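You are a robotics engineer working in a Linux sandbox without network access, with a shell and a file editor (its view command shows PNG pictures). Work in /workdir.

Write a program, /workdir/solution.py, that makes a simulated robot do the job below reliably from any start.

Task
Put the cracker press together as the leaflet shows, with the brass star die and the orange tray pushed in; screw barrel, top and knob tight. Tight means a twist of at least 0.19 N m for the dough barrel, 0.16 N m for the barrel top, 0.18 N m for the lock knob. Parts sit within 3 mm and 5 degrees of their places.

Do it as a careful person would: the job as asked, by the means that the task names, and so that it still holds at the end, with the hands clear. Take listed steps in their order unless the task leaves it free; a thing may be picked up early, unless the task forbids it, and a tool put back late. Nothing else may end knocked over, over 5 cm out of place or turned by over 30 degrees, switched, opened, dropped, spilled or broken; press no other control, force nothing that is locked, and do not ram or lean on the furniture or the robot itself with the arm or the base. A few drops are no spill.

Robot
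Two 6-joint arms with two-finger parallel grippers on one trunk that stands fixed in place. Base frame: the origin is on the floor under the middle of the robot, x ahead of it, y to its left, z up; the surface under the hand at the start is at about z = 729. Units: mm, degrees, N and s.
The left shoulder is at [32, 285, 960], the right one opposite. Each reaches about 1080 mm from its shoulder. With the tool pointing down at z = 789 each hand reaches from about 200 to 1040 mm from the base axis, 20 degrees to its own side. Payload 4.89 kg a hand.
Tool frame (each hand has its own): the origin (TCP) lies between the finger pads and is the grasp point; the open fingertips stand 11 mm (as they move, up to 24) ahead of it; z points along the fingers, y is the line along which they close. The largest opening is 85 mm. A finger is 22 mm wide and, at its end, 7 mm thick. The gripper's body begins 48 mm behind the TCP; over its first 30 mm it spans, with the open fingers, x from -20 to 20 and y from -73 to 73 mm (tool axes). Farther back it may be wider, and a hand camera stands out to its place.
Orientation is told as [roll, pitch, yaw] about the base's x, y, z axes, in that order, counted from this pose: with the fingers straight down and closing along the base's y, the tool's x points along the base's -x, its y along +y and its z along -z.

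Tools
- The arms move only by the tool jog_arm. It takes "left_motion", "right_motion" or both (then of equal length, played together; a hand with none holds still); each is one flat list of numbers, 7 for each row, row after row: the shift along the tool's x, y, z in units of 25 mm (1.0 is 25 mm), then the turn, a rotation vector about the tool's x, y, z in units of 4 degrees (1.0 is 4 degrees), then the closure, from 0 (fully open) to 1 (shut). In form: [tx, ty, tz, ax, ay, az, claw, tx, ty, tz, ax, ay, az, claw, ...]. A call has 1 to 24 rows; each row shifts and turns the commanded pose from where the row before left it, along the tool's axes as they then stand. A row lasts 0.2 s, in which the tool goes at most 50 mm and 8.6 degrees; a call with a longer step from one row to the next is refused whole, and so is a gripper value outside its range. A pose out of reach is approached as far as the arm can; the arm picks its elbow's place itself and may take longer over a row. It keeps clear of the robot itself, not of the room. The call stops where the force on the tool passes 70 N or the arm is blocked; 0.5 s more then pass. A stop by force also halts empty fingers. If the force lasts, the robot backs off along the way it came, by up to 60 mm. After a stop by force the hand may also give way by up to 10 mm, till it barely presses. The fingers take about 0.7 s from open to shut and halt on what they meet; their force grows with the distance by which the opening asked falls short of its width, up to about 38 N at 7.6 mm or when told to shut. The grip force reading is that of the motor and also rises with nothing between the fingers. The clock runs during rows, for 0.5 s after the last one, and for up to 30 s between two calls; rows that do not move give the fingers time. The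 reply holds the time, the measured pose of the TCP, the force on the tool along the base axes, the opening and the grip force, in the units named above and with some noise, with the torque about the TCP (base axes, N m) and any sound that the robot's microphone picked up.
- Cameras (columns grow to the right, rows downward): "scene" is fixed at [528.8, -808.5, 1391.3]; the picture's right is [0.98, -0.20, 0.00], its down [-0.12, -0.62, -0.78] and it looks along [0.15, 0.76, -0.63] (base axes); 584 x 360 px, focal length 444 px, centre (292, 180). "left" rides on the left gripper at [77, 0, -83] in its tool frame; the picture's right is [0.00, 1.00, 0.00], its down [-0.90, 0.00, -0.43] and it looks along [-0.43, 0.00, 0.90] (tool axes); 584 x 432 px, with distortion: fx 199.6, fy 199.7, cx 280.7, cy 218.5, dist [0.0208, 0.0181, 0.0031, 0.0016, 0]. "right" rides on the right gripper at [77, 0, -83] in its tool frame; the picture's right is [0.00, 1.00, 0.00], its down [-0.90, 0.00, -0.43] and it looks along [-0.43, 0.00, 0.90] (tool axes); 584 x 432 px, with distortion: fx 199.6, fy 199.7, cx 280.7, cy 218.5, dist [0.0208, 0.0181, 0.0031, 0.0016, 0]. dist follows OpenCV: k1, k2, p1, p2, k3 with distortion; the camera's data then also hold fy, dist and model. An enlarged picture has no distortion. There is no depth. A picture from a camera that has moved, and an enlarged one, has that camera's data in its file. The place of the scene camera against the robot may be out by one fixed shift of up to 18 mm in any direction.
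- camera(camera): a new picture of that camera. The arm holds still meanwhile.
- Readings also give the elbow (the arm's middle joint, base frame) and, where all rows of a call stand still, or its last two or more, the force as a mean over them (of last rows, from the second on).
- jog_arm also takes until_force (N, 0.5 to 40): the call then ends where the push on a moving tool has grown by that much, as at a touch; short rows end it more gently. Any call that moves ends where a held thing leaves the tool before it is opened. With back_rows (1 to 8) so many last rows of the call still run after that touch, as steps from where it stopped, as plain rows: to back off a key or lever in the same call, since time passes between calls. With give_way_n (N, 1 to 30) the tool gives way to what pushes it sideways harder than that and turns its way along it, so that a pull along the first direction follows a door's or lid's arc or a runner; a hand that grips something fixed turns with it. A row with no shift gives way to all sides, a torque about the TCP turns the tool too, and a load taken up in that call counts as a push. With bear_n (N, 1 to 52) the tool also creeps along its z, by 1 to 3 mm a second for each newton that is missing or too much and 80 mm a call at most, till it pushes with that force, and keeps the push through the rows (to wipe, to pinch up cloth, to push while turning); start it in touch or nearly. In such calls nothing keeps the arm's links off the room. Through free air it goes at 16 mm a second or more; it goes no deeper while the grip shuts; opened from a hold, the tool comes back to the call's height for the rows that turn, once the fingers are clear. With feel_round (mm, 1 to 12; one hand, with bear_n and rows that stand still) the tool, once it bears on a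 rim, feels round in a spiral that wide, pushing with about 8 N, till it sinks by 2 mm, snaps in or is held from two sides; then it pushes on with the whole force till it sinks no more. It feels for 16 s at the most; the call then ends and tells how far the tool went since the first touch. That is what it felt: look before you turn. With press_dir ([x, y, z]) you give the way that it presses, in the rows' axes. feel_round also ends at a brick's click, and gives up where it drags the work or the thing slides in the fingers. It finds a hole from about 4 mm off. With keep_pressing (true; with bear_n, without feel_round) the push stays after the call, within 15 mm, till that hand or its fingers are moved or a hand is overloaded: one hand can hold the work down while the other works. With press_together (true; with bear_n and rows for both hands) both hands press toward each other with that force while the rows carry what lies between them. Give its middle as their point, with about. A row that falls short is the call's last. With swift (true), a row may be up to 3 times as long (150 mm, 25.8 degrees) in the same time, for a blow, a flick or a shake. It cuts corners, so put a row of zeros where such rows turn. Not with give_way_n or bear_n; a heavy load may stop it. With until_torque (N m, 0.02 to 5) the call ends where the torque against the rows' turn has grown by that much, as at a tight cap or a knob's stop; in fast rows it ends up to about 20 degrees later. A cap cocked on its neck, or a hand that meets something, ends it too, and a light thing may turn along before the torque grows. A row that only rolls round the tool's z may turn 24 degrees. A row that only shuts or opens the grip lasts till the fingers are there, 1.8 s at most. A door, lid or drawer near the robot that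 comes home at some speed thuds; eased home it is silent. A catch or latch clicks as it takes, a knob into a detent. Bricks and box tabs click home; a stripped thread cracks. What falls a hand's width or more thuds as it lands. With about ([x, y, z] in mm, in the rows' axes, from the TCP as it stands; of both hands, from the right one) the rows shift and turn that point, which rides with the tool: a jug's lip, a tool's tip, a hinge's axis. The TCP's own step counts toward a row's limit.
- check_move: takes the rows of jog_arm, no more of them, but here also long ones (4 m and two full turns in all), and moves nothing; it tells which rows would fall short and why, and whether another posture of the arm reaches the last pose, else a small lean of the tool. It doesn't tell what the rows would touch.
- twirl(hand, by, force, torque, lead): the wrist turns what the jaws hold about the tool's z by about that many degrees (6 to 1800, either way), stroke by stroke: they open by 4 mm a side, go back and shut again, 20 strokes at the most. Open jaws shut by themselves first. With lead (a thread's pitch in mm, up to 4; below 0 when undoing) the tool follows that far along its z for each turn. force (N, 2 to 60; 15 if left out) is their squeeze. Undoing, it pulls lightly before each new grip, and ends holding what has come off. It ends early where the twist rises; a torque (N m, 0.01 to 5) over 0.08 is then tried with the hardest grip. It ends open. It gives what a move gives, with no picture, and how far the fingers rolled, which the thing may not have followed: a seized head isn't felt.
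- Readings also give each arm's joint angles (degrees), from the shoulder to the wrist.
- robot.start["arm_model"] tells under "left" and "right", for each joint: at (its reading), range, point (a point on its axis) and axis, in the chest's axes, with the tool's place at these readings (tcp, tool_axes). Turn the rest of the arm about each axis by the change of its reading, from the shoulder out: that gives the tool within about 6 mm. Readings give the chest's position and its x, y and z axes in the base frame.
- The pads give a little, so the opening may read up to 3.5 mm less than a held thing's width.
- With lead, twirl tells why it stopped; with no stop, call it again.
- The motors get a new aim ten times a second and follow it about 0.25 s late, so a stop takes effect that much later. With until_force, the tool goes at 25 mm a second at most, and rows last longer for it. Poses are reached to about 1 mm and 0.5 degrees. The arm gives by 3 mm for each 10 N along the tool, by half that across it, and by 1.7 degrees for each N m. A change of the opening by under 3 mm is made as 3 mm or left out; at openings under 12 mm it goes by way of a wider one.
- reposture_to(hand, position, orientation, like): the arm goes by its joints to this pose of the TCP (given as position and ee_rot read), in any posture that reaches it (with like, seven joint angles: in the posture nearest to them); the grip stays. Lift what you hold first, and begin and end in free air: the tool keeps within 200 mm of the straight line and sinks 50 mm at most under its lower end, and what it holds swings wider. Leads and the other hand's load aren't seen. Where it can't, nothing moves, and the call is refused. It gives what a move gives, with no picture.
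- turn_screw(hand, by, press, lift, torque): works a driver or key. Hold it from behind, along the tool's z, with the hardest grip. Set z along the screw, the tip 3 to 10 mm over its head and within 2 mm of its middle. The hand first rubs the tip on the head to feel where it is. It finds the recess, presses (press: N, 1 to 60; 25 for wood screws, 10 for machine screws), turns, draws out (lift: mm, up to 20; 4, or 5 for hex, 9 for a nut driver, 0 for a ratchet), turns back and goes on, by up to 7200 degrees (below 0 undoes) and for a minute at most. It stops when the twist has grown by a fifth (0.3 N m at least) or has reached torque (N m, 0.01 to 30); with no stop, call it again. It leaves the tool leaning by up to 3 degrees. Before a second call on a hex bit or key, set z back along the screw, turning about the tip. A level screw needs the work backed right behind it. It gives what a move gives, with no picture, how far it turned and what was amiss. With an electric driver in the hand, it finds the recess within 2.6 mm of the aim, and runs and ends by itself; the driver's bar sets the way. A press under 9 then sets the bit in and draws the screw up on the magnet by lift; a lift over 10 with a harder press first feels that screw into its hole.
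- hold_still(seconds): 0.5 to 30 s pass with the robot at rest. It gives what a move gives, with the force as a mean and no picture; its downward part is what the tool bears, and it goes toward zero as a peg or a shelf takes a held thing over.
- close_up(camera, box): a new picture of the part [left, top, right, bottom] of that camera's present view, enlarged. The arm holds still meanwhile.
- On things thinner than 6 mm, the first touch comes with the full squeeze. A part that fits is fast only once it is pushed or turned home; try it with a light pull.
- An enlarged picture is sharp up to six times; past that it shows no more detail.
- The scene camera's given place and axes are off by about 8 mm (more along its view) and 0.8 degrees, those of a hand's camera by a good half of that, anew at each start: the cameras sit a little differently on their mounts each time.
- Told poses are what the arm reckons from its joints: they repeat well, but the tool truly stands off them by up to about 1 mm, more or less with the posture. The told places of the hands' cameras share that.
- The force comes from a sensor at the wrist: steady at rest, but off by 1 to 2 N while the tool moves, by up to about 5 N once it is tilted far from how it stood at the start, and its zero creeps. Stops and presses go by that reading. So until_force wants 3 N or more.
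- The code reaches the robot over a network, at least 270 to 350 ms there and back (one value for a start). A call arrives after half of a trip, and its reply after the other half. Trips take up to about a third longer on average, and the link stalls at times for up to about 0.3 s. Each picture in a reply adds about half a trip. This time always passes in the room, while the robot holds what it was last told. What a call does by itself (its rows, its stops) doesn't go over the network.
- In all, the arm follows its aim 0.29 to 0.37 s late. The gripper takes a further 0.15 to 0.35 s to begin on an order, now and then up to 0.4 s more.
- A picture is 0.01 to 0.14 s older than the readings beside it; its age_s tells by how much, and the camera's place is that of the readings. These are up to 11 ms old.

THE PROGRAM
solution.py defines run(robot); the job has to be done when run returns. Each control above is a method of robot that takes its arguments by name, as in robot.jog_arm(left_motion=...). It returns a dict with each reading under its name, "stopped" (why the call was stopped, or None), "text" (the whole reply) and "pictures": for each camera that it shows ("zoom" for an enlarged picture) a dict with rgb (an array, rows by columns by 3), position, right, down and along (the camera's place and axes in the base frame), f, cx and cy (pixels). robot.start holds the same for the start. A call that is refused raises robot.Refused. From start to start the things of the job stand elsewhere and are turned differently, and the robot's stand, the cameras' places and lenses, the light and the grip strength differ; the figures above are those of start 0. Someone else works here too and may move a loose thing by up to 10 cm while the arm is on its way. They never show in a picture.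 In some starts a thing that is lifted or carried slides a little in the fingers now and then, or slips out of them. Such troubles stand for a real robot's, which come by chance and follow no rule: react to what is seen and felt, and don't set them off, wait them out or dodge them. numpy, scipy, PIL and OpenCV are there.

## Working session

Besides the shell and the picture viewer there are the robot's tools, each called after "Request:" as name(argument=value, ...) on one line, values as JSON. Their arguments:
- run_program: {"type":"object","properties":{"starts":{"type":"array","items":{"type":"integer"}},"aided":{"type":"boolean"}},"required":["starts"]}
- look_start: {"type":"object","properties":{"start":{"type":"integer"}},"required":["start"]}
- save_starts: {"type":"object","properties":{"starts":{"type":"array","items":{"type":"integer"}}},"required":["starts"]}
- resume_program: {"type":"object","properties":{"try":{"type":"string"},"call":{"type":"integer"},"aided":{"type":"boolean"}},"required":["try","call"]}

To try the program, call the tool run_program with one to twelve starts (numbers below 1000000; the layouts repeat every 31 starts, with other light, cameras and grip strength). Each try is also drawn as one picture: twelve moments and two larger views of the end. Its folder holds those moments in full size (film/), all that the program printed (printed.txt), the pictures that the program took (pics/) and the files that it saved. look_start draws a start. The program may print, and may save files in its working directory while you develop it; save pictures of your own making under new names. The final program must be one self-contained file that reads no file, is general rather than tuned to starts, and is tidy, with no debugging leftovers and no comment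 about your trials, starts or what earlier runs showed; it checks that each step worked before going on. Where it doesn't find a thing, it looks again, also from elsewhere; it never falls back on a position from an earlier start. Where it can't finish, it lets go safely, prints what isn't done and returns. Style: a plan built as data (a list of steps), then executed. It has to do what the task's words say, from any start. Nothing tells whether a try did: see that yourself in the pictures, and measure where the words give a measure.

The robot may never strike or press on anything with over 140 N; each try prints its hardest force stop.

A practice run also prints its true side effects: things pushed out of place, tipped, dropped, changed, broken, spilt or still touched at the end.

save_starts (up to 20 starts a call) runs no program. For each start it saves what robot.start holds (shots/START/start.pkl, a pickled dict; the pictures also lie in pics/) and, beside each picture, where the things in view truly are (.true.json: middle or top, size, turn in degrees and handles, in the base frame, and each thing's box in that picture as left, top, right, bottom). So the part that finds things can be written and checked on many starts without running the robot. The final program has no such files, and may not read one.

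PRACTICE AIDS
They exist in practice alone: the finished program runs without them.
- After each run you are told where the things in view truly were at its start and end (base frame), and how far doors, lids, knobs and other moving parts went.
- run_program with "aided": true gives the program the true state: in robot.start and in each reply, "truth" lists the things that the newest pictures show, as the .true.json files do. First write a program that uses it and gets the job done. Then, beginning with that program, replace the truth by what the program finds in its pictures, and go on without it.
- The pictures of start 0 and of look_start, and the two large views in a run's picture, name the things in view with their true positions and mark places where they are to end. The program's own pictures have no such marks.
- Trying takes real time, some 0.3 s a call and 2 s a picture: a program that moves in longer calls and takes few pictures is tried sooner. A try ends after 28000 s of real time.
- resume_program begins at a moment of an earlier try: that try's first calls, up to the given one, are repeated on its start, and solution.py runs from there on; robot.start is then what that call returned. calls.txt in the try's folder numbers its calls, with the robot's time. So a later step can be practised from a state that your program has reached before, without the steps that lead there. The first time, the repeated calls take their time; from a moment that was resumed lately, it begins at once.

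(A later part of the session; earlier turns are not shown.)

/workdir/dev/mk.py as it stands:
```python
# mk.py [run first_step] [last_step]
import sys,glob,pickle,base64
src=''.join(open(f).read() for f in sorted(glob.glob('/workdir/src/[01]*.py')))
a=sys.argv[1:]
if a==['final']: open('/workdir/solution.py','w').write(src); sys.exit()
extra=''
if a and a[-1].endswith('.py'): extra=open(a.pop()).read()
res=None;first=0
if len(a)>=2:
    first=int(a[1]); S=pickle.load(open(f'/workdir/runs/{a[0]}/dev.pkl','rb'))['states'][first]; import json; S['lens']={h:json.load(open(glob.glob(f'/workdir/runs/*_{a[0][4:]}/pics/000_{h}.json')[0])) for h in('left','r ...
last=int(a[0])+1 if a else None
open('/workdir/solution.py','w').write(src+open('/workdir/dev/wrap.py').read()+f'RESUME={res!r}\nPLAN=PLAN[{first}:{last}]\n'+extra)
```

View /workdir/tmp/a.png

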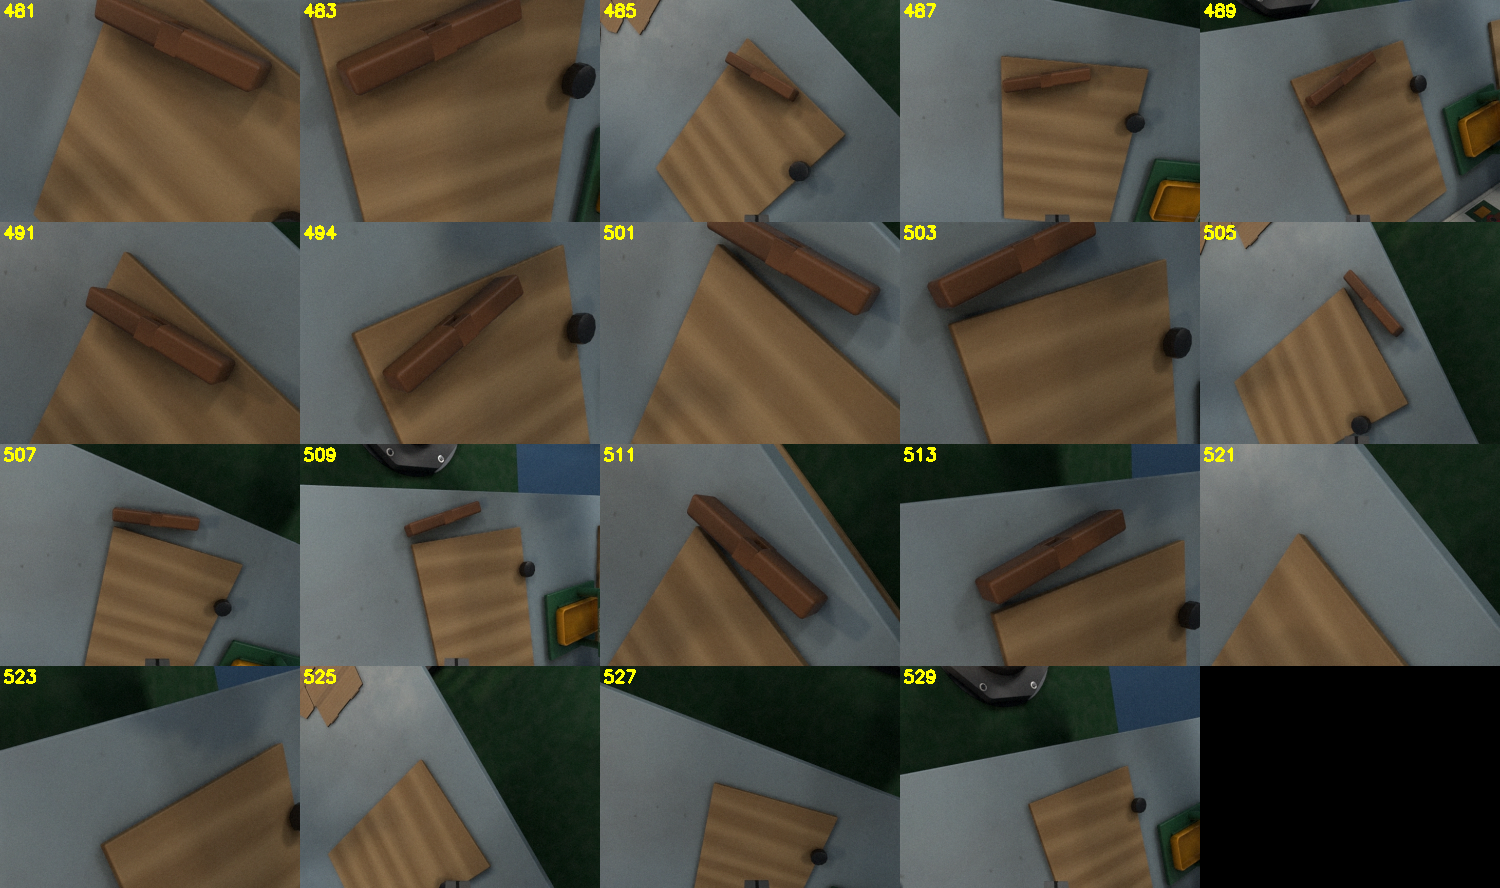

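View /workdir/runs/044_start27/film.png

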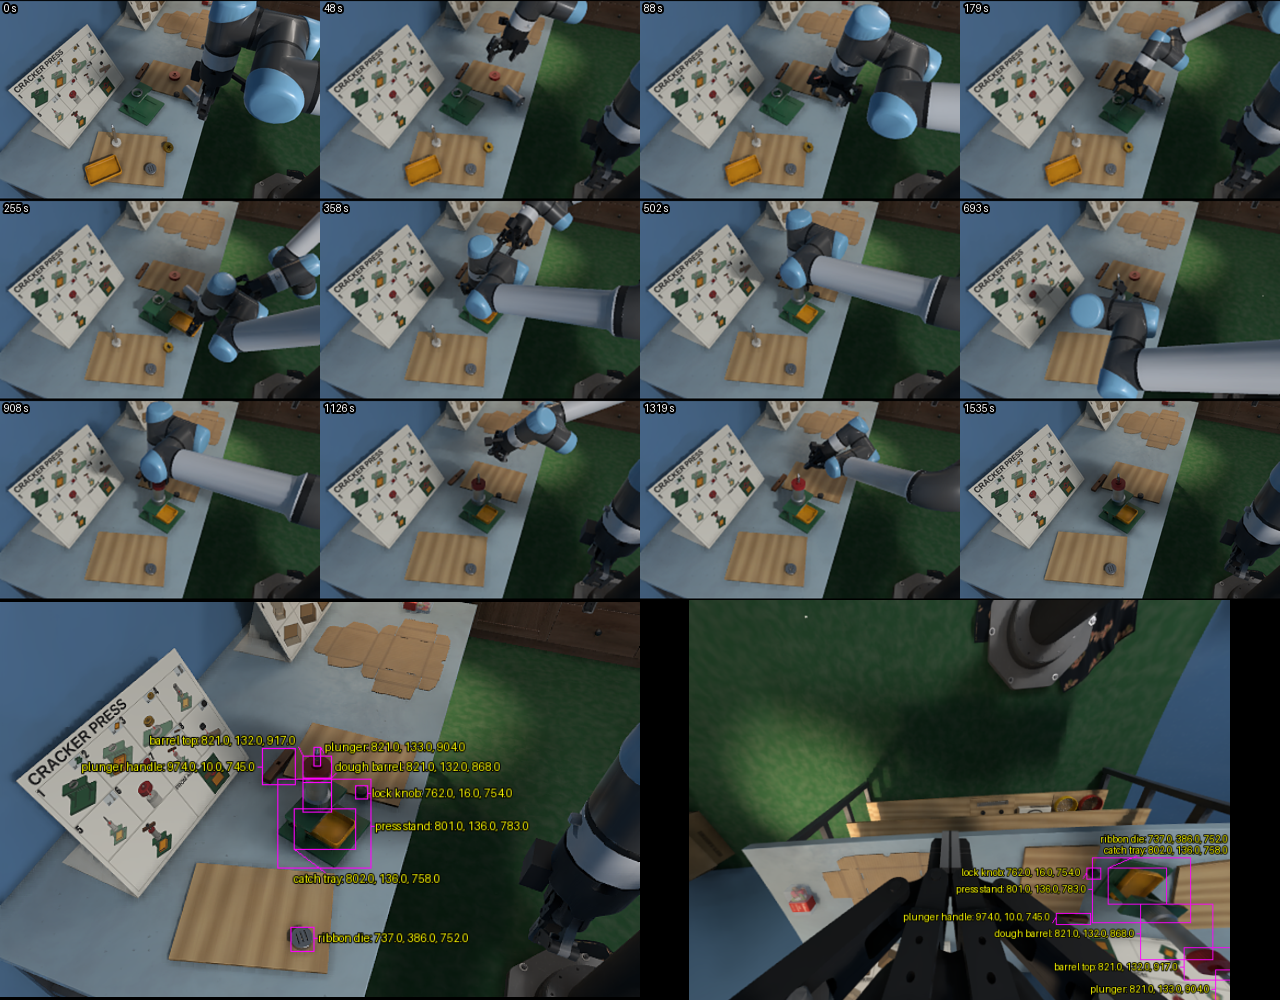

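```bash
cd /workdir && cp solution.py tmp/final_v1.py && cp -r src tmp/src_v1 && sed -i 's/most=3;/most=1;/' dev/wrap.py && python dev/mk.py 9 && cat dev/mc.py | head -80; cat dev/off.py | head -40; cat dev/side.py; cat dev/drop.py
```

```text
# Monte-Carlo of re-gripping dropped parts
exec(open('/workdir/dev/off.py').read())
import multiprocessing as mp
TILTS={'tray':(0,180),'star die':(0,90),'barrel':(94,),'plunger':(97,),'top':(0,90,160,180),'handle':(0,90),'knob':(0,90,180)}
if 'P' in os.environ: TILTS={n:(t if n in os.environ['P'].split(',') else ()) for n,t in TILTS.items()}
def scene(s):
    cell,sv,cv=prep(s+93); cell.left_wall=max(520,cell.things['left board'].middle[1]+370); T=cell.things; st=cell.stand
    if s==8: T['ribbon die'].put(None)
    [settle(cell,b) for b in cell.boards]
    for k in range(8):
        way,cl=plan_slide(cell)
        if cl: th=cl[0]; th.put(best_stopover(cell,th,resting_costs(cell,th,th.pose),avoid=carry(way[-1],(0,RUNWAY,0))).goal)
        else: st.put(way[-1]); break
    return cell
def job(s):
    cell=scene(s); T=cell.things; st=cell.stand; rng=np.random.default_rng(s); out=[]
    for n in FITTINGS:
        p=T[n]; path=path_of(cell,p); leaves=grip_costs(cell,p,path); home=p.middle
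        for t in TILTS[n]*int(os.environ.get('N',2)):
            for _ in range(200):
                m=home+rng.uniform(0,1)**2*(place(st.pose)-home)+rng.normal(0,60 if t in(90,94,97) and n!='handle' else 25,3)
                pose=shift(m[0],m[1],0)@turn(Z,rng.uniform(0,360))@turn(X,t)@shift(-p.shape.middle)
                on=any((np.abs(carry(inverse(b.pose),m))[:2]<(100,140)).all() for b in cell.boards)
                pose[2,3]+=cell.table+8*on-carry(pose,p.shape.points)[:,2].min()
                if cell.clearance(carry(pose,p.shape.points),0,[p])>-1: break
            p.put(pose); o=''; ok=False
            for k in range(4):
                settle(cell,p); takes=resting_costs(cell,p,p.pose); m=best_move(cell,p,takes,leaves,path[-1])
                d=best_stopover(cell,p,takes,leaves) if m.cost>40 else m
                f=lambda m:f' {m.arm.side[0]}{angle_between(m.grip[:3,2],-Z):.0f}/{m.cost:.0f}'
                if d.cost+25>m.cost: o+=f(m); ok=True; break
                if d.cost==np.inf:
                    near=min((th.shape.distance(carry(inverse(th.pose)@p.pose,p.shape.points)).min(),th.name) for th in cell.obstacles([p]+(cell.boards if on else [])))
                    o+=f' FAIL takes {np.isfinite(takes).sum()} d{cell.nearest_arm(p.middle).distance(p.middle):.0f} on{on:d} near {near[1]} {near[0]:.0f}'; break
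                o+=f(d)+f'>t{tilt(d.goal):.0f}'; p.put(d.goal)
            out.append((n,t,ok,s,o))
        p.put(path[-1] if n not in THREADS else st.pose@shift(0,0,THREADS[n].height),st)
    return out
if __name__=='__main__':
    R=sum(mp.Pool().map(job,range(16),1),[])
    for n in TILTS:
        for t in TILTS[n]:
            r=[x for x in R if x[:2]==(n,t)]; bad=[x for x in r if not x[2]]
            print(n,t,f'{len(bad)}/{len(r)} fail; ok e.g.',[x[4] for x in r if x[2]][:2])
            for x in bad[:int(os.environ.get('B',4))]: print('     ',*x[3:])
import pickle,glob,time,sys,os
os.environ.setdefault('OMP_NUM_THREADS','1'); os.environ.setdefault('OPENBLAS_NUM_THREADS','1')
for f in sorted(glob.glob('/workdir/src/[01]*.py')): exec(compile(open(f).read(),f,'exec'))
np.set_printoptions(precision=2,suppress=True,linewidth=200)
TN={'stand':'press stand','tray':'catch tray','top':'barrel top','handle':'plunger handle','knob':'lock knob','barrel':'dough barrel','left board':'press parts board','right board':'press parts board','leaflet':'press leaflet'}
class Fake:
    def __init__(s,r): s.start=dict(r,pictures={})
def load(s):
    L=pickle.load(open(glob.glob(f'/workdir/runs/02[56]_start{s}/log.pkl')[0] if isinstance(s,int) else s,'rb'))
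    cell=Cell(Fake(L[0]['reading'])); vs=[]
    for e in L:
        cell.reading=e['reading']; v=View(e['pic'],cell.arms[e['side']=='right']); v.rgb=np.asarray(e['pic']['rgb']); v.e=e; vs.append(v)
    return cell,vs
def truth(vs,name,near):
    c=[t for v in vs for t in v.e['truth'] if t['name']==TN.get(name,name) and 'centre' in t]
    return min(c,key=lambda t:length(t['centre']-near)) if c else None
def overlay(v,items,gain=1.3):
    im=np.clip(v.rgb*gain,0,255).astype(np.uint8)
    for thing,pose in items:
        for t in trace(thing,pose,[v]):
            for u,r in zip(v.project(carry(pose,t.points)),t.rim):
                cv2.circle(im,tuple(int(x) for x in u*16),8,(255,255,0) if r else (0,255,255),-1,cv2.LINE_AA,4)
    return im
def crop(v,thing,pose,size=240,r=None):
    m=carry(pose,thing.shape.middle); c=v.project(m); r=(r or thing.shape.radius*1.25)*v.scale(m); k=size/2/r
    M=np.array([[k,0,size/2-k*c[0]],[0,k,size/2-k*c[1]]])
    im=cv2.warpAffine(np.clip(v.rgb*1.3,0,255).astype(np.uint8),M,(size,size),flags=cv2.INTER_CUBIC)
    for t in trace(thing,pose,[v]):
        for u,r in zip(v.project(carry(pose,t.points))*k+M[:,2],t.rim):
            cv2.circle(im,tuple(int(x) for x in u*16),8,(255,255,0) if r else (0,255,255),-1,cv2.LINE_AA,4)
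    return im
def grid(ims,out='/workdir/tmp/a.png',cols=3):
    h,w=max(i.shape[0] for i in ims),max(i.shape[1] for i in ims)
    ims=[cv2.copyMakeBorder(i,0,h-i.shape[0],0,w-i.shape[1],0) for i in ims]
    while len(ims)%cols: ims.append(ims[0]*0)
    cv2.imwrite(out,np.vstack([np.hstack(ims[i:i+cols]) for i in range(0,len(ims),cols)])[...,::-1])
def prep(s,upto=None):
    cell,vs=load(s); sv=vs[:8]+vs[13:21]; cv=vs[8:13]+vs[21:]
    f=f'/workdir/tmp/prep{s}.pkl'
    if os.path.exists(f):
D.limit=6000; D.most=8
def upset(cell,name):
    part=cell.things[name]; locate(cell,part); settle(cell,part)
    takes=resting_costs(cell,part,part.pose)
    if name!='handle':
        pit=np.degrees(np.arccos(-GRIPS[name][...,2,2])); takes=np.where(pit>34,takes,np.inf)
    move=best_move(cell,part,takes,takes,part.pose); arm=move.arm; m=part.middle
    pick_up(move,part); h=arm.aim
    if name=='handle': goals=[shift(0,0,-dz)@turn(part.pose[:3,0],a,part.middle)@h for a in(55,-55) for dz in (35,25,15)]; goals=[turn(Z,b,m)@g for g in goals for b in range(0,360,30)]
    else: goals=[shift(0,0,-dz)@turn(Z,b,m)@turn(h[:3,1],a,part.middle)@h for dz in (50-WIDTHS[name]/2+part.shape.height/2-1,25) for a in(90,-90) for b in cell.chance.permutation(12)*30]
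    goal=arm.cheapest(np.array(goals),np.arange(len(goals)),0.5,50)
    arm.travel(shift(0,0,40)@goal); arm.glide(goal,15,until_force=4); let_go(arm)
def refetch(cell,name):
    part=cell.things[name]; locate(cell,part); move=fetch(cell,part); L('!! FETCHED',name); put_back(move.arm)
def push(cell,name):
    part=cell.things[name]; locate(cell,part); settle(cell,part); shove(cell,part); locate(cell,part)
PLAN=PLAN[:1]+[('stand',position_stand)]+[s for n in('handle','star die','knob','top') for s in((f'upset {n}',upset,n),(f'refetch {n}',refetch,n))]+[('push die',push,'star die'),('push barrel',push,'barrel')]
PLAN0=PLAN
D.limit=6000; D.most=6
_tv=Arm.travel; D.dropped=set(); D.rng=None
def tv(self,goal):
    if self.load and self.load.name not in D.dropped:
        D.rng=D.rng or np.random.default_rng(int(abs(sum(self.cell.robot.start['left_position']))*10)+int(self.cell.table*100))
        D.dropped.add(self.load.name); poses=self.route(goal); k=int(D.rng.integers(0,min(13,len(poses)-4))); o=self.opening
        if k: self.play(poses[:k])
        L('!! INJECT',self.load.name,k,self.load.middle-(0,0,self.cell.table))
        self.opening=min(85,self.span+10); self.play(poses[k:k+4]); self.play([self.aim]*2); self.grip(o)
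    return _tv(self,goal)
Arm.travel=tv
```

Request:
run_program(starts=[26,27,28,29,22], aided=true)

```text
start 26: the program ran to its end; ended at 453 s after 160 calls; force stops 0; side effects: press tray is still touched; picture: runs/045_start26/film.png
truly, at the start (base frame, mm): press stand middle [866.0, 5.0, 768.0], turned 153.0 degrees; catch tray middle [862.0, 303.0, 739.0], turned 40.0 degrees; star die middle [726.0, 169.0, 737.0], turned 0.0 degrees; plunger middle [821.0, 183.0, 796.0], turned -172.0 degrees; plunger handle middle [933.0, -160.0, 738.0], turned -177.0 degrees; dough barrel middle [961.0, -215.0, 752.0], turned 66.0 degrees; barrel top middle [677.0, -124.0, 740.0], turned 63.0 degrees; lock knob middle [852.0, -332.0, 734.0], turned 98.0 degrees; ribbon die middle [679.0, 275.0, 737.0], turned -68.0 degrees; press parts board middle [804.0, -217.0, 726.0], turned -93.0 degrees; press parts board middle [766.0, 225.0, 726.0], turned -93.0 degrees; brown mailer left inner wall middle [732.0, -524.0, 724.0], turned to 0.0 degrees (shut 90.0, open 0.0); brown mailer left wall top middle [731.0, -553.0, 724.0], turned to 0.0 degrees (shut 90.0, open 0.0); brown mailer left outer wall middle [729.0, -583.0, 724.0], turned to 0.0 degrees (shut 90.0, open 0.0); brown mailer left front ear middle [643.0, -583.0, 724.0], turned to -0.0 degrees (shut 90.0, open 0.0); brown mailer left back ear middle [816.0, -589.0, 724.0], turned to 0.0 degrees (shut 90.0, open 0.0)
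truly, at the end (base frame, mm): press stand middle [797.0, 2.0, 768.0], turned 153.0 degrees; catch tray middle [804.0, 20.0, 745.0], turned 153.0 degrees; star die middle [726.0, 169.0, 737.0], turned 0.0 degrees; plunger middle [662.0, 171.0, 796.0], turned -180.0 degrees; plunger handle middle [933.0, -160.0, 738.0], turned -177.0 degrees; dough barrel middle [961.0, -215.0, 752.0], turned 66.0 degrees; barrel top middle [677.0, -124.0, 740.0], turned 63.0 degrees; lock knob middle [852.0, -332.0, 734.0], turned 98.0 degrees; press parts board middle [766.0, 225.0, 726.0], turned -93.0 degrees; ribbon die middle [679.0, 275.0, 737.0], turned -68.0 degrees; press parts board middle [804.0, -217.0, 726.0], turned -93.0 degrees; press leaflet middle [1120.0, -83.0, 855.0], turned -95.0 degrees
truly, parts that move: brown mailer left inner wall turns from 90 (shut) to 0 (open) degrees: 0 at the start, 0 to 0 on the way, 0 at the end; brown mailer left wall top turns from 90 (shut) to 0 (open) degrees: 0 at the start, 0 to 0 on the way, 0 at the end; brown mailer left outer wall turns from 90 (shut) to 0 (open) degrees: 0 at the start, 0 to 0 on the way, 0 at the end; brown mailer left front ear turns from 90 (shut) to 0 (open) degrees: -0 at the start, -0 to -0 on the way, -0 at the end; brown mailer left back ear turns from 90 (shut) to 0 (open) degrees: 0 at the start, 0 to 0 on the way, 0 at the end
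slide the tray in: the left arm fell short of its aim
slide the tray in: the left arm fell short of its aim
ABORT

start 27: the program ran to its end; ended at 1705 s after 621 calls; force stops 0; side effects: none; picture: runs/045_start27/film.png
truly, at the start (base frame, mm): press stand middle [897.0, 138.0, 783.0], turned -99.0 degrees; catch tray middle [889.0, 458.0, 754.0], turned 139.0 degrees; star die middle [715.0, 279.0, 750.0], turned -105.0 degrees; plunger middle [904.0, 342.0, 811.0], turned 46.0 degrees; plunger handle middle [998.0, -71.0, 745.0], turned 91.0 degrees; dough barrel middle [710.0, 0.0, 767.0], turned -119.0 degrees; barrel top middle [834.0, -94.0, 756.0], turned -17.0 degrees; lock knob middle [781.0, 15.0, 754.0], turned -106.0 degrees; ribbon die middle [737.0, 386.0, 752.0], turned -46.0 degrees; press parts board middle [838.0, -78.0, 741.0], turned -87.0 degrees; brown mailer left inner wall middle [818.0, -393.0, 739.0], turned to 0.0 degrees (shut 90.0, open 0.0); brown mailer left front ear middle [736.0, -461.0, 739.0], turned to -0.0 degrees (shut 90.0, open 0.0); brown mailer left wall top middle [820.0, -422.0, 739.0], turned to 0.0 degrees (shut 90.0, open 0.0); press parts board middle [837.0, 372.0, 741.0], turned -71.0 degrees; brown mailer left outer wall middle [822.0, -452.0, 739.0], turned to 0.0 degrees (shut 90.0, open 0.0)
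truly, at the end (base frame, mm): press stand middle [801.0, 136.0, 783.0], turned -101.0 degrees; catch tray middle [802.0, 135.0, 758.0], turned 79.0 degrees; star die middle [821.0, 132.0, 832.0], turned 19.0 degrees; plunger middle [821.0, 132.0, 904.0], turned 95.0 degrees; plunger handle middle [821.0, 132.0, 950.0], turned 5.0 degrees; dough barrel middle [821.0, 132.0, 868.0], turned -141.0 degrees; barrel top middle [821.0, 132.0, 917.0], turned 20.0 degrees; lock knob middle [758.0, 17.0, 754.0], turned -106.0 degrees; ribbon die middle [737.0, 386.0, 752.0], turned -46.0 degrees
truly, parts that move: brown mailer left inner wall turns from 90 (shut) to 0 (open) degrees: 0 at the start, 0 to 0 on the way, 0 at the end; brown mailer left front ear turns from 90 (shut) to 0 (open) degrees: -0 at the start, -0 to -0 on the way, -0 at the end; brown mailer left wall top turns from 90 (shut) to 0 (open) degrees: 0 at the start, 0 to 0 on the way, 0 at the end; brown mailer left outer wall turns from 90 (shut) to 0 (open) degrees: 0 at the start, 0 to 0 on the way, 0 at the end; brown mailer left back ear turns from 90 (shut) to 0 (open) degrees: 0 at the start, 0 to 0 on the way, 0 at the end; brown mailer left lid wing turns from 90 (shut) to 0 (open) degrees: 0 at the start, 0 to 0 on the way, 0 at the end; brown mailer back wall turns from 90 (shut) to 0 (open) degrees: -0 at the start, -0 to -0 on the way, -0 at the end; brown mailer front wall turns from 90 (shut) to 0 (open) degrees: 0 at the start, 0 to 0 on the way, 0 at the end
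set the top on the barrel: the top is no longer where it was
put the handle on the shank: the handle cannot be brought into a fitting grip
The press is assembled.

start 28: the program ran to its end; ended at 1271 s after 476 calls; force stops 0; side effects: none; picture: runs/045_start28/film.png
truly, at the start (base frame, mm): press stand middle [740.0, -70.0, 771.0], turned -84.0 degrees; catch tray middle [843.0, 224.0, 742.0], turned 55.0 degrees; star die middle [882.0, 33.0, 736.0], turned 149.0 degrees; plunger middle [729.0, 92.0, 799.0], turned -84.0 degrees; plunger handle middle [583.0, -369.0, 741.0], turned -119.0 degrees; dough barrel middle [898.0, -314.0, 751.0], turned -20.0 degrees; barrel top middle [724.0, -384.0, 744.0], turned 116.0 degrees; lock knob middle [776.0, -271.0, 742.0], turned -13.0 degrees; press parts board middle [708.0, -287.0, 729.0], turned -97.0 degrees; brown mailer left inner wall middle [661.0, -589.0, 727.0], turned to 0.0 degrees (shut 90.0, open 0.0); ribbon die middle [658.0, 197.0, 740.0], turned -73.0 degrees; brown mailer left wall top middle [659.0, -619.0, 727.0], turned to 0.0 degrees (shut 90.0, open 0.0); press parts board middle [741.0, 140.0, 729.0], turned -98.0 degrees; brown mailer left front ear middle [571.0, -648.0, 727.0], turned to -0.0 degrees (shut 90.0, open 0.0); brown mailer left outer wall middle [658.0, -648.0, 727.0], turned to 0.0 degrees (shut 90.0, open 0.0); brown mailer left back ear middle [745.0, -655.0, 727.0], turned to 0.0 degrees (shut 90.0, open 0.0)
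truly, at the end (base frame, mm): press stand middle [740.0, -70.0, 771.0], turned -84.0 degrees; catch tray middle [741.0, -71.0, 746.0], turned -84.0 degrees; star die middle [760.0, -69.0, 820.0], turned 156.0 degrees; plunger middle [760.0, -68.0, 892.0], turned -93.0 degrees; plunger handle middle [761.0, -68.0, 938.0], turned 176.0 degrees; dough barrel middle [760.0, -68.0, 856.0], turned -127.0 degrees; barrel top middle [760.0, -68.0, 905.0], turned 108.0 degrees; lock knob middle [776.0, -271.0, 742.0], turned -13.0 degrees
truly, parts that move: brown mailer left inner wall turns from 90 (shut) to 0 (open) degrees: 0 at the start, 0 to 0 on the way, 0 at the end; brown mailer left wall top turns from 90 (shut) to 0 (open) degrees: 0 at the start, 0 to 0 on the way, 0 at the end; brown mailer left front ear turns from 90 (shut) to 0 (open) degrees: -0 at the start, -0 to -0 on the way, -0 at the end; brown mailer left outer wall turns from 90 (shut) to 0 (open) degrees: 0 at the start, 0 to 0 on the way, 0 at the end; brown mailer left back ear turns from 90 (shut) to 0 (open) degrees: 0 at the start, 0 to 0 on the way, 0 at the end; brown mailer left lid wing turns from 90 (shut) to 0 (open) degrees: 0 at the start, 0 to 0 on the way, 0 at the end; brown mailer tuck flap turns from 90 (shut) to 0 (open) degrees: -0 at the start, -0 to -0 on the way, -0 at the end; brown mailer back wall turns from 90 (shut) to 0 (open) degrees: -0 at the start, -0 to -0 on the way, -0 at the end
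set the barrel on the ring: the barrel has slid in the fingers
set the top on the barrel: the top slipped out of the fingers
put the handle on the shank: the handle slipped out of the fingers
The press is assembled.

start 29: the program ran to its end; ended at 1359 s after 538 calls; force stops 0; side effects: none; picture: runs/045_start29/film.png
truly, at the start (base frame, mm): press stand middle [660.0, -10.0, 771.0], turned -8.0 degrees; catch tray middle [715.0, 269.0, 742.0], turned 10.0 degrees; star die middle [851.0, 91.0, 736.0], turned -149.0 degrees; plunger middle [835.0, 230.0, 798.0], turned 108.0 degrees; plunger handle middle [604.0, -295.0, 741.0], turned 92.0 degrees; dough barrel middle [839.0, -233.0, 757.0], turned -4.0 degrees; barrel top middle [698.0, -205.0, 744.0], turned 85.0 degrees; lock knob middle [640.0, -135.0, 741.0], turned 154.0 degrees; ribbon die middle [610.0, 238.0, 739.0], turned -63.0 degrees; press parts board middle [702.0, 196.0, 729.0], turned -88.0 degrees; press parts board middle [718.0, -223.0, 729.0], turned -84.0 degrees; brown mailer left inner wall middle [684.0, -551.0, 726.0], turned to 0.0 degrees (shut 90.0, open 0.0); brown mailer left wall top middle [685.0, -580.0, 726.0], turned to 0.0 degrees (shut 90.0, open 0.0); brown mailer left front ear middle [600.0, -615.0, 726.0], turned to -0.0 degrees (shut 90.0, open 0.0); brown mailer left outer wall middle [686.0, -610.0, 726.0], turned to 0.0 degrees (shut 90.0, open 0.0); brown mailer left back ear middle [773.0, -610.0, 726.0], turned to 0.0 degrees (shut 90.0, open 0.0)
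truly, at the end (base frame, mm): press stand middle [755.0, 3.0, 771.0], turned 5.0 degrees; catch tray middle [755.0, 4.0, 746.0], turned 5.0 degrees; star die middle [753.0, 23.0, 819.0], turned -174.0 degrees; plunger middle [753.0, 23.0, 891.0], turned 80.0 degrees; plunger handle middle [753.0, 22.0, 938.0], turned 80.0 degrees; dough barrel middle [753.0, 23.0, 856.0], turned 152.0 degrees; barrel top middle [753.0, 23.0, 905.0], turned -139.0 degrees; lock knob middle [640.0, -135.0, 741.0], turned 154.0 degrees; ribbon die middle [610.0, 238.0, 739.0], turned -63.0 degrees; brown mailer left front ear middle [600.0, -615.0, 726.0], turned to -0.0 degrees (shut 90.0, open 0.0)
truly, parts that move: brown mailer left inner wall turns from 90 (shut) to 0 (open) degrees: 0 at the start, 0 to 0 on the way, 0 at the end; brown mailer left wall top turns from 90 (shut) to 0 (open) degrees: 0 at the start, 0 to 0 on the way, 0 at the end; brown mailer left front ear turns from 90 (shut) to 0 (open) degrees: -0 at the start, -0 to -0 on the way, -0 at the end; brown mailer left outer wall turns from 90 (shut) to 0 (open) degrees: 0 at the start, 0 to 0 on the way, 0 at the end; brown mailer left back ear turns from 90 (shut) to 0 (open) degrees: 0 at the start, 0 to 0 on the way, 0 at the end; brown mailer left lid wing turns from 90 (shut) to 0 (open) degrees: 0 at the start, 0 to 0 on the way, 0 at the end
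lay the star die in the ring: the star die slipped out of the fingers
set the top on the barrel: the top is no longer where it was
set the top on the barrel: the top slipped out of the fingers
put the handle on the shank: the handle slipped out of the fingers
The press is assembled.

start 22: the program ran to its end; ended at 659 s after 269 calls; force stops 0; side effects: press tray is still touched; picture: runs/045_start22/film.png
truly, at the start (base frame, mm): press stand middle [876.0, 24.0, 785.0], turned 88.0 degrees; catch tray middle [951.0, 325.0, 756.0], turned 39.0 degrees; star die middle [885.0, 174.0, 754.0], turned 97.0 degrees; plunger middle [960.0, 196.0, 813.0], turned -124.0 degrees; plunger handle middle [692.0, -93.0, 755.0], turned -1.0 degrees; dough barrel middle [893.0, -152.0, 773.0], turned -149.0 degrees; barrel top middle [703.0, -225.0, 758.0], turned 174.0 degrees; lock knob middle [778.0, -244.0, 756.0], turned 150.0 degrees; ribbon die middle [761.0, 299.0, 754.0], turned -70.0 degrees; press parts board middle [786.0, -203.0, 743.0], turned -100.0 degrees; press parts board middle [847.0, 247.0, 743.0], turned -95.0 degrees
truly, at the end (base frame, mm): press stand middle [836.0, 52.0, 785.0], turned 96.0 degrees; catch tray middle [682.0, 35.0, 777.0], turned 96.0 degrees; star die middle [885.0, 174.0, 754.0], turned 97.0 degrees; plunger middle [960.0, 196.0, 813.0], turned -124.0 degrees; plunger handle middle [692.0, -93.0, 755.0], turned -1.0 degrees; dough barrel middle [875.0, -124.0, 769.0], turned 124.0 degrees; barrel top middle [703.0, -225.0, 758.0], turned 174.0 degrees; lock knob middle [778.0, -244.0, 756.0], turned 150.0 degrees; press parts board middle [786.0, -203.0, 743.0], turned -100.0 degrees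; ribbon die middle [761.0, 299.0, 754.0], turned -70.0 degrees; press parts board middle [847.0, 247.0, 743.0], turned -95.0 degrees
truly, parts that move: brown mailer left front ear turns from 90 (shut) to 0 (open) degrees: -0 at the start, -0 to -0 on the way, -0 at the end; brown mailer left inner wall turns from 90 (shut) to 0 (open) degrees: 0 at the start, 0 to 0 on the way, 0 at the end; brown mailer left wall top turns from 90 (shut) to 0 (open) degrees: 0 at the start, 0 to 0 on the way, 0 at the end; brown mailer left outer wall turns from 90 (shut) to 0 (open) degrees: 0 at the start, 0 to 0 on the way, 0 at the end
slide the tray in: the stand is no longer where it was
slide the tray in: the tray does not go in
slide the tray in: the tray does not go in
ABORT
```

```bash
cd /workdir && W=330 bash dev/lg 045_start26 1 | tail -42 | cut -c1-300
```

```text
 #48 measure_load tray q 0.76 [848.3 103.7 113.6] tilt 0.8 yaw 153.3 err [-0.7 -0.3 1.1] tilt 0 yaw 154.0
112 319s l insert.glide 19 [865.4 140. 49.2] [0.3 0.4 -116.8] F [0.2 -0.1 0.3] Tz 0.0 w 75.9 6 
 #49 anchor_views stand q 0.60 [795.7 0.8 46.9] tilt 0.0 yaw 153.1 err [-1.3 -1.2 1.4] tilt 0 yaw 153.0
 #50 measure_load tray q 0.76 [847.4 103. 36.4] tilt 0.8 yaw 153.6 err [-0.6 0. 0.9] tilt 0 yaw 154.0
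115 322s l insert.glide 5 [865.4 139.1 44.3] [1. 0.4 -117.3] F [0.6 0. 0.6] Tz 0.0 w 75.9 
116 326s l slide_in.glide 11 [865.4 139.4 34.3] [0.8 -0.1 -117.2] F [0.8 -0.5 1.5] Tz 0.02 w 75.9 3  11 : TOUCH
117 328s l slide_in.glide 5 [865.5 139.3 35.1] [0.9 0.1 -117.3] F [0.1 0. -0.2] Tz 0.0 w 75.9 
118 332s l slide_in.glide 18 [857.3 123.5 34.8] [0.9 0.1 -117.3] F [0.3 0.4 -0.1] Tz 0.0 w 75.9 4 
119 337s l slide_in.glide 21 [822.6 55.6 34.4] [0.9 0.1 -117.2] F [0.8 0.3 -0.1] Tz 0.02 w 75.9 8 left hand out of reach, approached as far as the arm can: row 17 (row 17: the arm would meet the other arm; short by 3.0 mm and 0.0 degrees)
!! the left arm fell short of its aim
122 350s l withdraw.glide 22 [866.1 140.6 34.6] [0.9 0.1 -117.3] F [-0.3 -0.5 -0.2] Tz -0.01 w 75.9 15 
123 352s l withdraw.glide 7 [866.1 140.7 50.5] [0.9 0.1 -117.3] F [-0.1 0. -0.2] Tz -0.02 w 75.9 15 
124 356s l set_down.travel 11 [825.4 265.5 80.4] [1.2 0. -90.4] F [0.3 -0.1 -0.2] Tz 0.0 w 75.9 
 #51 measure_load tray q 0.81 [826.7 223.2 67.2] tilt 0.6 yaw 180.0 err [0.7 -0.8 -0.3] tilt 1 yaw 180.0
126 360s l set_down.glide 11 [825.1 265.8 40.1] [0.7 0. -90.4] F [0.4 -0.3 0.1] Tz 0.0 w 75.9 4 
127 363s l set_down.glide 20 [825.2 265.9 30.1] [0.6 0. -90.4] F [0.5 -0.2 1.3] Tz 0.0 w 75.9 3.5  13 : TOUCH
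128 365s l let_go.grip 1 [825.2 265.9 30.1] [0.6 0. -90.4] F [0.6 0.3 0.6] Tz -0.02 w 84.8 
 #52 pin_down stand q 0.83 [797. 1.9 46.] tilt 0.0 yaw 153.1 err [-0. -0.1 0.5] tilt 0 yaw 153.0
 #53 pin_down stand q 0.83 [797. 1.9 46.] tilt 0.0 yaw 153.1 err [-0. -0.1 0.5] tilt 0 yaw 153.0
 #54 pin_down stand q 0.83 [797. 1.9 46.] tilt 0.0 yaw 153.1 err [-0. -0.1 0.5] tilt 0 yaw 153.0
 #55 pin_down tray q 0.88 [825.2 225.7 16.5] tilt 0.8 yaw -179.8 err [0.2 0.7 0.] tilt 0 yaw 180.0
 #56 pin_down tray q 0.88 [825.2 225.7 16.5] tilt 0.8 yaw 0.1 err [0.2 0.7 0.] tilt 0 yaw 180.0
 #57 pin_down tray q 0.86 [825. 225.6 16.8] tilt 0.0 yaw 0.0 err [0. 0.6 0.3] tilt 0 yaw 180.0
 #58 take tray q 0.82 [825.6 223.9 15.3] tilt 0.0 yaw 0.0 err [0.6 -1.1 -1.2] tilt 0 yaw 180.0
 #59 take tray q 0.86 [825. 225.4 17.1] tilt 0.3 yaw 0.0 err [-0. 0.4 0.6] tilt 0 yaw 180.0
143 409s l reach_for.glide 13 [824.8 265.7 29.8] [0. 0.2 -90.2] F [0.3 -0.2 0.9] Tz -0.01 w 84.8 5 
144 411s l clasp.grip 1 [824.7 265.7 30.2] [0. 0.2 -89.7] F [-0.2 0.3 1.8] Tz 0.0 w 75.9 33.2 
145 414s l pick_up.glide 12 [824.8 266.1 80.7] [0. 0.2 -89.7] F [0.2 -0.1 -0.2] Tz -0.01 w 75.9 
146 418s l insert.travel 10 [866.4 139.6 126.2] [0. 0. -116.6] F [0. 0.3 -0.2] Tz -0.01 w 75.9 
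 #60 anchor_views stand q 0.72 [795.4 1.4 46.5] tilt 0.0 yaw 153.1 err [-1.6 -0.6 1.] tilt 0 yaw 153.0
 #61 measure_load tray q 0.74 [848.1 103.1 114.2] tilt 0.8 yaw -26.9 err [0.1 0.1 0.7] tilt 0 yaw 153.0
151 431s l insert.glide 19 [865.7 139.9 49.8] [0.7 0.6 -116.6] F [0. -0.4 0.7] Tz 0.0 w 75.9 6 
 #62 anchor_views stand q 0.62 [795.7 0.8 46.8] tilt 0.0 yaw 153.1 err [-1.3 -1.2 1.3] tilt 0 yaw 153.0
 #63 measure_load tray q 0.75 [847.2 103.2 36.9] tilt 0.6 yaw -26.7 err [0.2 -0.8 0.4] tilt 1 yaw 153.0
154 434s l insert.glide 5 [865.6 139.5 44.7] [1. 0.2 -116.6] F [-0.2 -0.3 0.3] Tz 0.0 w 75.9 
155 437s l slide_in.glide 11 [865.8 139.2 34.9] [1.3 0.3 -116.6] F [-0.1 0. 1.5] Tz -0.01 w 75.9 3  11 : TOUCH
156 439s l slide_in.glide 5 [865.7 139.2 36.] [1.4 0.5 -116.6] F [-0.2 -0.1 0.1] Tz -0.01 w 75.9 
157 442s l slide_in.glide 18 [863.4 134. 35.6] [1.4 0.7 -116.6] F [0. 0.4 0.] Tz -0.01 w 75.9 4  9 : TOUCH
158 444s l slide_in.glide 5 [864.9 139.7 35.2] [1.3 0. -116.7] F [-0.1 -0.5 0.] Tz -0.01 w 75.9 
159 449s l slide_in.glide 18 [857.1 124.2 35.7] [1.3 0. -116.7] F [0.2 0.2 0.4] Tz -0.03 w 75.9 4 
160 453s l slide_in.glide 21 [822.6 56.6 35.2] [1.4 0. -116.7] F [1.4 0.3 -0.2] Tz -0.02 w 75.9 8 left hand out of reach, approached as far as the arm can: row 17 (row 17: the arm would meet the other arm; short by 4.0 mm and 0.0 degrees)
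!! the left arm fell short of its aim
```

```bash
cd /workdir && bash dev/lg 045_start22 1 | grep -v anchor_views | sed -n '25,85p' | cut -c1-150
```

```text
 #41 search stand q 0.50 [840.9 -3.9 46.5] tilt 0.0 yaw -91.0 err [-40.1 0.1 0.5] tilt 0 yaw 89.0
 #42 pin_down stand q 0.56 [840.9 -4.1 46.5] tilt 0.0 yaw -90.9 err [-40.1 -0.1 0.5] tilt 0 yaw 89.0
 #43 pin_down stand q 0.56 [840.9 -4.1 46.5] tilt 0.0 yaw -90.9 err [-40.1 -0.1 0.5] tilt 0 yaw 89.0
 #44 pin_down stand q 0.56 [840.9 -4.1 46.5] tilt 0.0 yaw -90.9 err [-40.1 -0.1 0.5] tilt 0 yaw 89.0
 #45 take stand q 0.46 [840.4 -4. 47.2] tilt 0.0 yaw -90.9 err [-40.6 -0. 1.2] tilt 0 yaw 89.0
 #46 take stand q 0.56 [840.5 -4. 46.9] tilt 0.0 yaw -90.9 err [-40.5 -0. 0.9] tilt 0 yaw 89.0
116 319s l reach_for.glide 13 [861.8 35.7 71.6] [11.8 0.2 -90.9] F [-0.6 -0.2 0.8] Tz -0.01 w 77.6 5 
117 321s l clasp.grip 1 [861.8 35.8 71.5] [12.4 -0.1 -90.9] F [-1.1 0. 0.7] Tz 0.03 w 64.0 23.6 
118 323s l position_stand.slide_stand 4 [862.1 36.1 72.1] [12.3 0.1 -91.1] F [-2.9 1.2 -12.3] Tz -0.14 w 64.0 9 
119 327s l slide_stand.glide 18 [803.9 94.7 75.] [12.3 -0.2 -90.2] F [2.4 -0.8 -10.3] Tz 0.4 w 67.2 9 
120 330s l let_go.grip 1 [804.2 95. 75.5] [12.5 -0.2 -89.8] F [-0.4 0. 0.6] Tz -0.01 w 80.4 
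 #47 pin_down stand q 0.57 [789.4 46.6 46.6] tilt 0.0 yaw -83.9 err [-39.6 -4.4 0.6] tilt 0 yaw 96.0
 #48 pin_down stand q 0.57 [789.4 46.6 46.6] tilt 0.0 yaw -83.9 err [-39.6 -4.4 0.6] tilt 0 yaw 96.0
 #49 pin_down stand q 0.57 [789.4 46.6 46.6] tilt 0.0 yaw -83.9 err [-39.6 -4.4 0.6] tilt 0 yaw 96.0
 #50 pin_down tray q 0.89 [951.1 324.4 16.3] tilt 0.7 yaw 38.7 err [0.1 -0.6 -0.7] tilt 0 yaw 39.0
 #51 pin_down tray q 0.89 [951.1 324.5 16.3] tilt 0.7 yaw 38.7 err [0.1 -0.5 -0.7] tilt 0 yaw 39.0
 #52 pin_down tray q 0.89 [951. 324.5 16.5] tilt 0.0 yaw 39.0 err [-0. -0.5 -0.5] tilt 0 yaw 39.0
 #53 take tray q 0.92 [950.7 324.6 17.7] tilt 0.0 yaw 39.0 err [-0.3 -0.4 0.8] tilt 0 yaw 39.0
 #54 take tray q 0.90 [951.2 324.6 17.3] tilt 0.2 yaw 38.9 err [0.2 -0.4 0.3] tilt 0 yaw 39.0
134 368s l reach_for.glide 13 [924.7 357.7 31.4] [-0.1 12. 128.9] F [-0.4 -0.5 0.7] Tz 0.01 w 85.2 5 
135 369s l clasp.grip 1 [924.7 357.8 31.6] [-0.1 12. 128.9] F [-0.4 -0.4 2.4] Tz 0.01 w 76.0 23.2 
136 373s l pick_up.glide 12 [925.2 357.6 81.] [-0.1 12. 128.9] F [-0.7 -0.2 -0.1] Tz 0.0 w 76.0 
137 378s l insert.travel 24 [788.7 254.3 128.7] [-8.1 -6.6 20.3] F [-0.4 0.2 0.4] Tz 0.0 w 76.0 
138 384s l insert.travel 24 [631.7 134.4 129.] [10.6 3.4 -110.7] F [-0.4 0.2 0.5] Tz -0.02 w 76.0 
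139 388s l insert.travel 17 [633.8 30. 128.9] [-0.2 11.7 -173.9] F [-0.4 0.5 0.1] Tz -0.03 w 76.0 
 #56 measure_load tray q 0.83 [675.5 34.9 108.8] tilt 7.4 yaw 96.1 err [-0.5 -0.1 0.8] tilt 7 yaw 96.0
143 399s l insert.glide 19 [632.9 30.5 53.6] [-0.2 19.1 -173.8] F [-1. 0.2 0.4] Tz -0.01 w 76.0 6 
 #58 measure_load tray q 0.85 [677.4 35.6 38.8] tilt 0.4 yaw 96.2 err [0.4 0.6 0.9] tilt 0 yaw 96.0
146 402s l insert.glide 6 [632.2 29.7 46.4] [-0.5 19.4 -174.] F [-0.6 0.4 0.3] Tz -0.02 w 76.0 
147 405s l slide_in.glide 11 [632.4 29.7 35.3] [-0.5 19.4 -174.] F [-0.9 0.3 0.3] Tz -0.01 w 76.0 3 
148 407s l slide_in.glide 5 [632.4 29.7 35.4] [-0.5 19.4 -173.9] F [-0.7 0. 0.5] Tz 0.0 w 76.0 
149 412s l slide_in.glide 18 [650. 32.2 35.4] [-0.5 19.4 -174.] F [-0.9 0.1 0.] Tz 0.0 w 76.0 4 
150 413s l slide_in.glide 21 [652.8 32.1 35.] [-0.5 19.4 -174.] F [-1. 0. -0.1] Tz -0.03 w 76.0 8  4 : TOUCH
 #60 measure_load tray q 0.82 [697.2 37.3 20.2] tilt 0.3 yaw 95.9 err [0.2 0.3 0.2] tilt 1 yaw 96.0
153 417s l withdraw.glide 8 [632.6 30.2 35.7] [-0.5 19.4 -174.] F [-0.7 0.3 0.2] Tz -0.02 w 76.0 15 
154 419s l withdraw.glide 7 [632.5 30.1 51.9] [-0.5 19.4 -173.9] F [-0.8 0.3 -0.3] Tz -0.02 w 76.0 15 
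155 421s l insert.glide 5 [632.7 29.9 52.8] [-0.9 19. -174.1] F [-1.2 0.3 0.1] Tz -0.05 w 76.0 6 
 #62 measure_load tray q 0.83 [677. 35.3 37.9] tilt 0.3 yaw 96.1 err [0. 0.3 0.9] tilt 1 yaw 96.0
158 424s l insert.glide 6 [633.5 29.5 46.8] [-0.9 19. -174.1] F [-0.8 0.1 0.] Tz -0.01 w 76.0 
159 428s l slide_in.glide 11 [632.9 30. 35.] [-0.9 19. -174.1] F [-0.6 0.4 0.3] Tz -0.02 w 76.0 3 
160 429s l slide_in.glide 5 [632.9 30. 35.] [-0.9 19. -174.1] F [-0.4 0.3 0.4] Tz -0.02 w 76.0 
161 434s l slide_in.glide 18 [649.8 31.9 34.8] [-0.9 19. -174.1] F [-1. 0. -0.1] Tz -0.02 w 76.0 4 
162 436s l slide_in.glide 22 [654. 31.7 34.2] [-0.9 19. -174.1] F [-0.8 0.3 -0.3] Tz -0.02 w 76.0 8  4 : TOUCH
 #64 measure_load tray q 0.81 [698.5 36.9 19.3] tilt 0.3 yaw 96.0 err [0.5 -0.1 0.4] tilt 1 yaw 96.0
165 439s l withdraw.glide 8 [633.1 29.6 34.8] [-0.9 19. -174.1] F [-0.6 0.1 0.2] Tz 0.0 w 76.0 15 
166 442s l withdraw.glide 7 [633.4 29.7 52.3] [-0.9 19. -174.1] F [-1.1 0.2 -0.1] Tz -0.03 w 76.0 15 
167 443s l insert.glide 5 [633.3 29.7 52.9] [-0.9 19.6 -174.1] F [-1.1 0.2 0.2] Tz -0.04 w 76.0 6 
 #66 measure_load tray q 0.82 [677.6 34.8 38.7] tilt 0.1 yaw 96.1 err [-0.4 -0.2 0.7] tilt 1 yaw 96.0
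170 447s l insert.glide 6 [635. 29.8 46.4] [-0.9 19.6 -174.1] F [-1.3 0.3 0.3] Tz -0.03 w 76.0 
171 450s l slide_in.glide 11 [634.9 29.8 34.4] [-0.9 19.6 -174.1] F [-0.7 0.4 0.3] Tz -0.02 w 76.0 3 
172 452s l slide_in.glide 5 [634.8 30. 35.6] [-0.9 19.6 -174.1] F [-0.7 0.4 0.3] Tz -0.03 w 76.0 
173 456s l slide_in.glide 18 [652.1 32.2 35.1] [-0.9 19.6 -174.1] F [-0.9 0.1 0.2] Tz 0.0 w 76.0 4 
174 458s l slide_in.glide 21 [654.8 32.3 34.4] [-0.9 19.6 -174.1] F [-0.9 0.2 0.1] Tz -0.03 w 76.0 8  4 : TOUCH
 #68 measure_load tray q 0.82 [699.1 37.4 20.2] tilt 0.5 yaw 96.0 err [0.1 0.4 0.2] tilt 1 yaw 96.0
177 461s l withdraw.glide 7 [634.8 29.6 35.4] [-0.9 19.7 -174.1] F [-0.6 0.2 0.1] Tz -0.03 w 76.0 15 
178 464s l withdraw.glide 7 [634.9 29.8 51.1] [-0.9 19.6 -174.1] F [-0.8 0.4 -0.1] Tz -0.05 w 76.0 15 
!! the tray does not go in
180 470s l withdraw.glide 5 [634.8 29.9 51.8] [-0.9 19.6 -174.1] F [-0.7 0.2 0.3] Tz -0.03 w 76.0 15 
181 476s l set_down.travel 22 [795.6 217.6 82.] [-1. 19.4 -135.3] F [0.3 0.4 0.7] Tz -0.02 w 76.0 
 #69 measure_load tray q 0.87 [826. 248.3 63.2] tilt 2.8 yaw 135.0 err [-1. -0.7 0.3] tilt 4 yaw 135.0
183 479s l set_down.glide 11 [796. 217.9 43.8] [-0.8 21.9 -135.2] F [0.1 0.8 0.8] Tz -0.03 w 76.0 4 
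```

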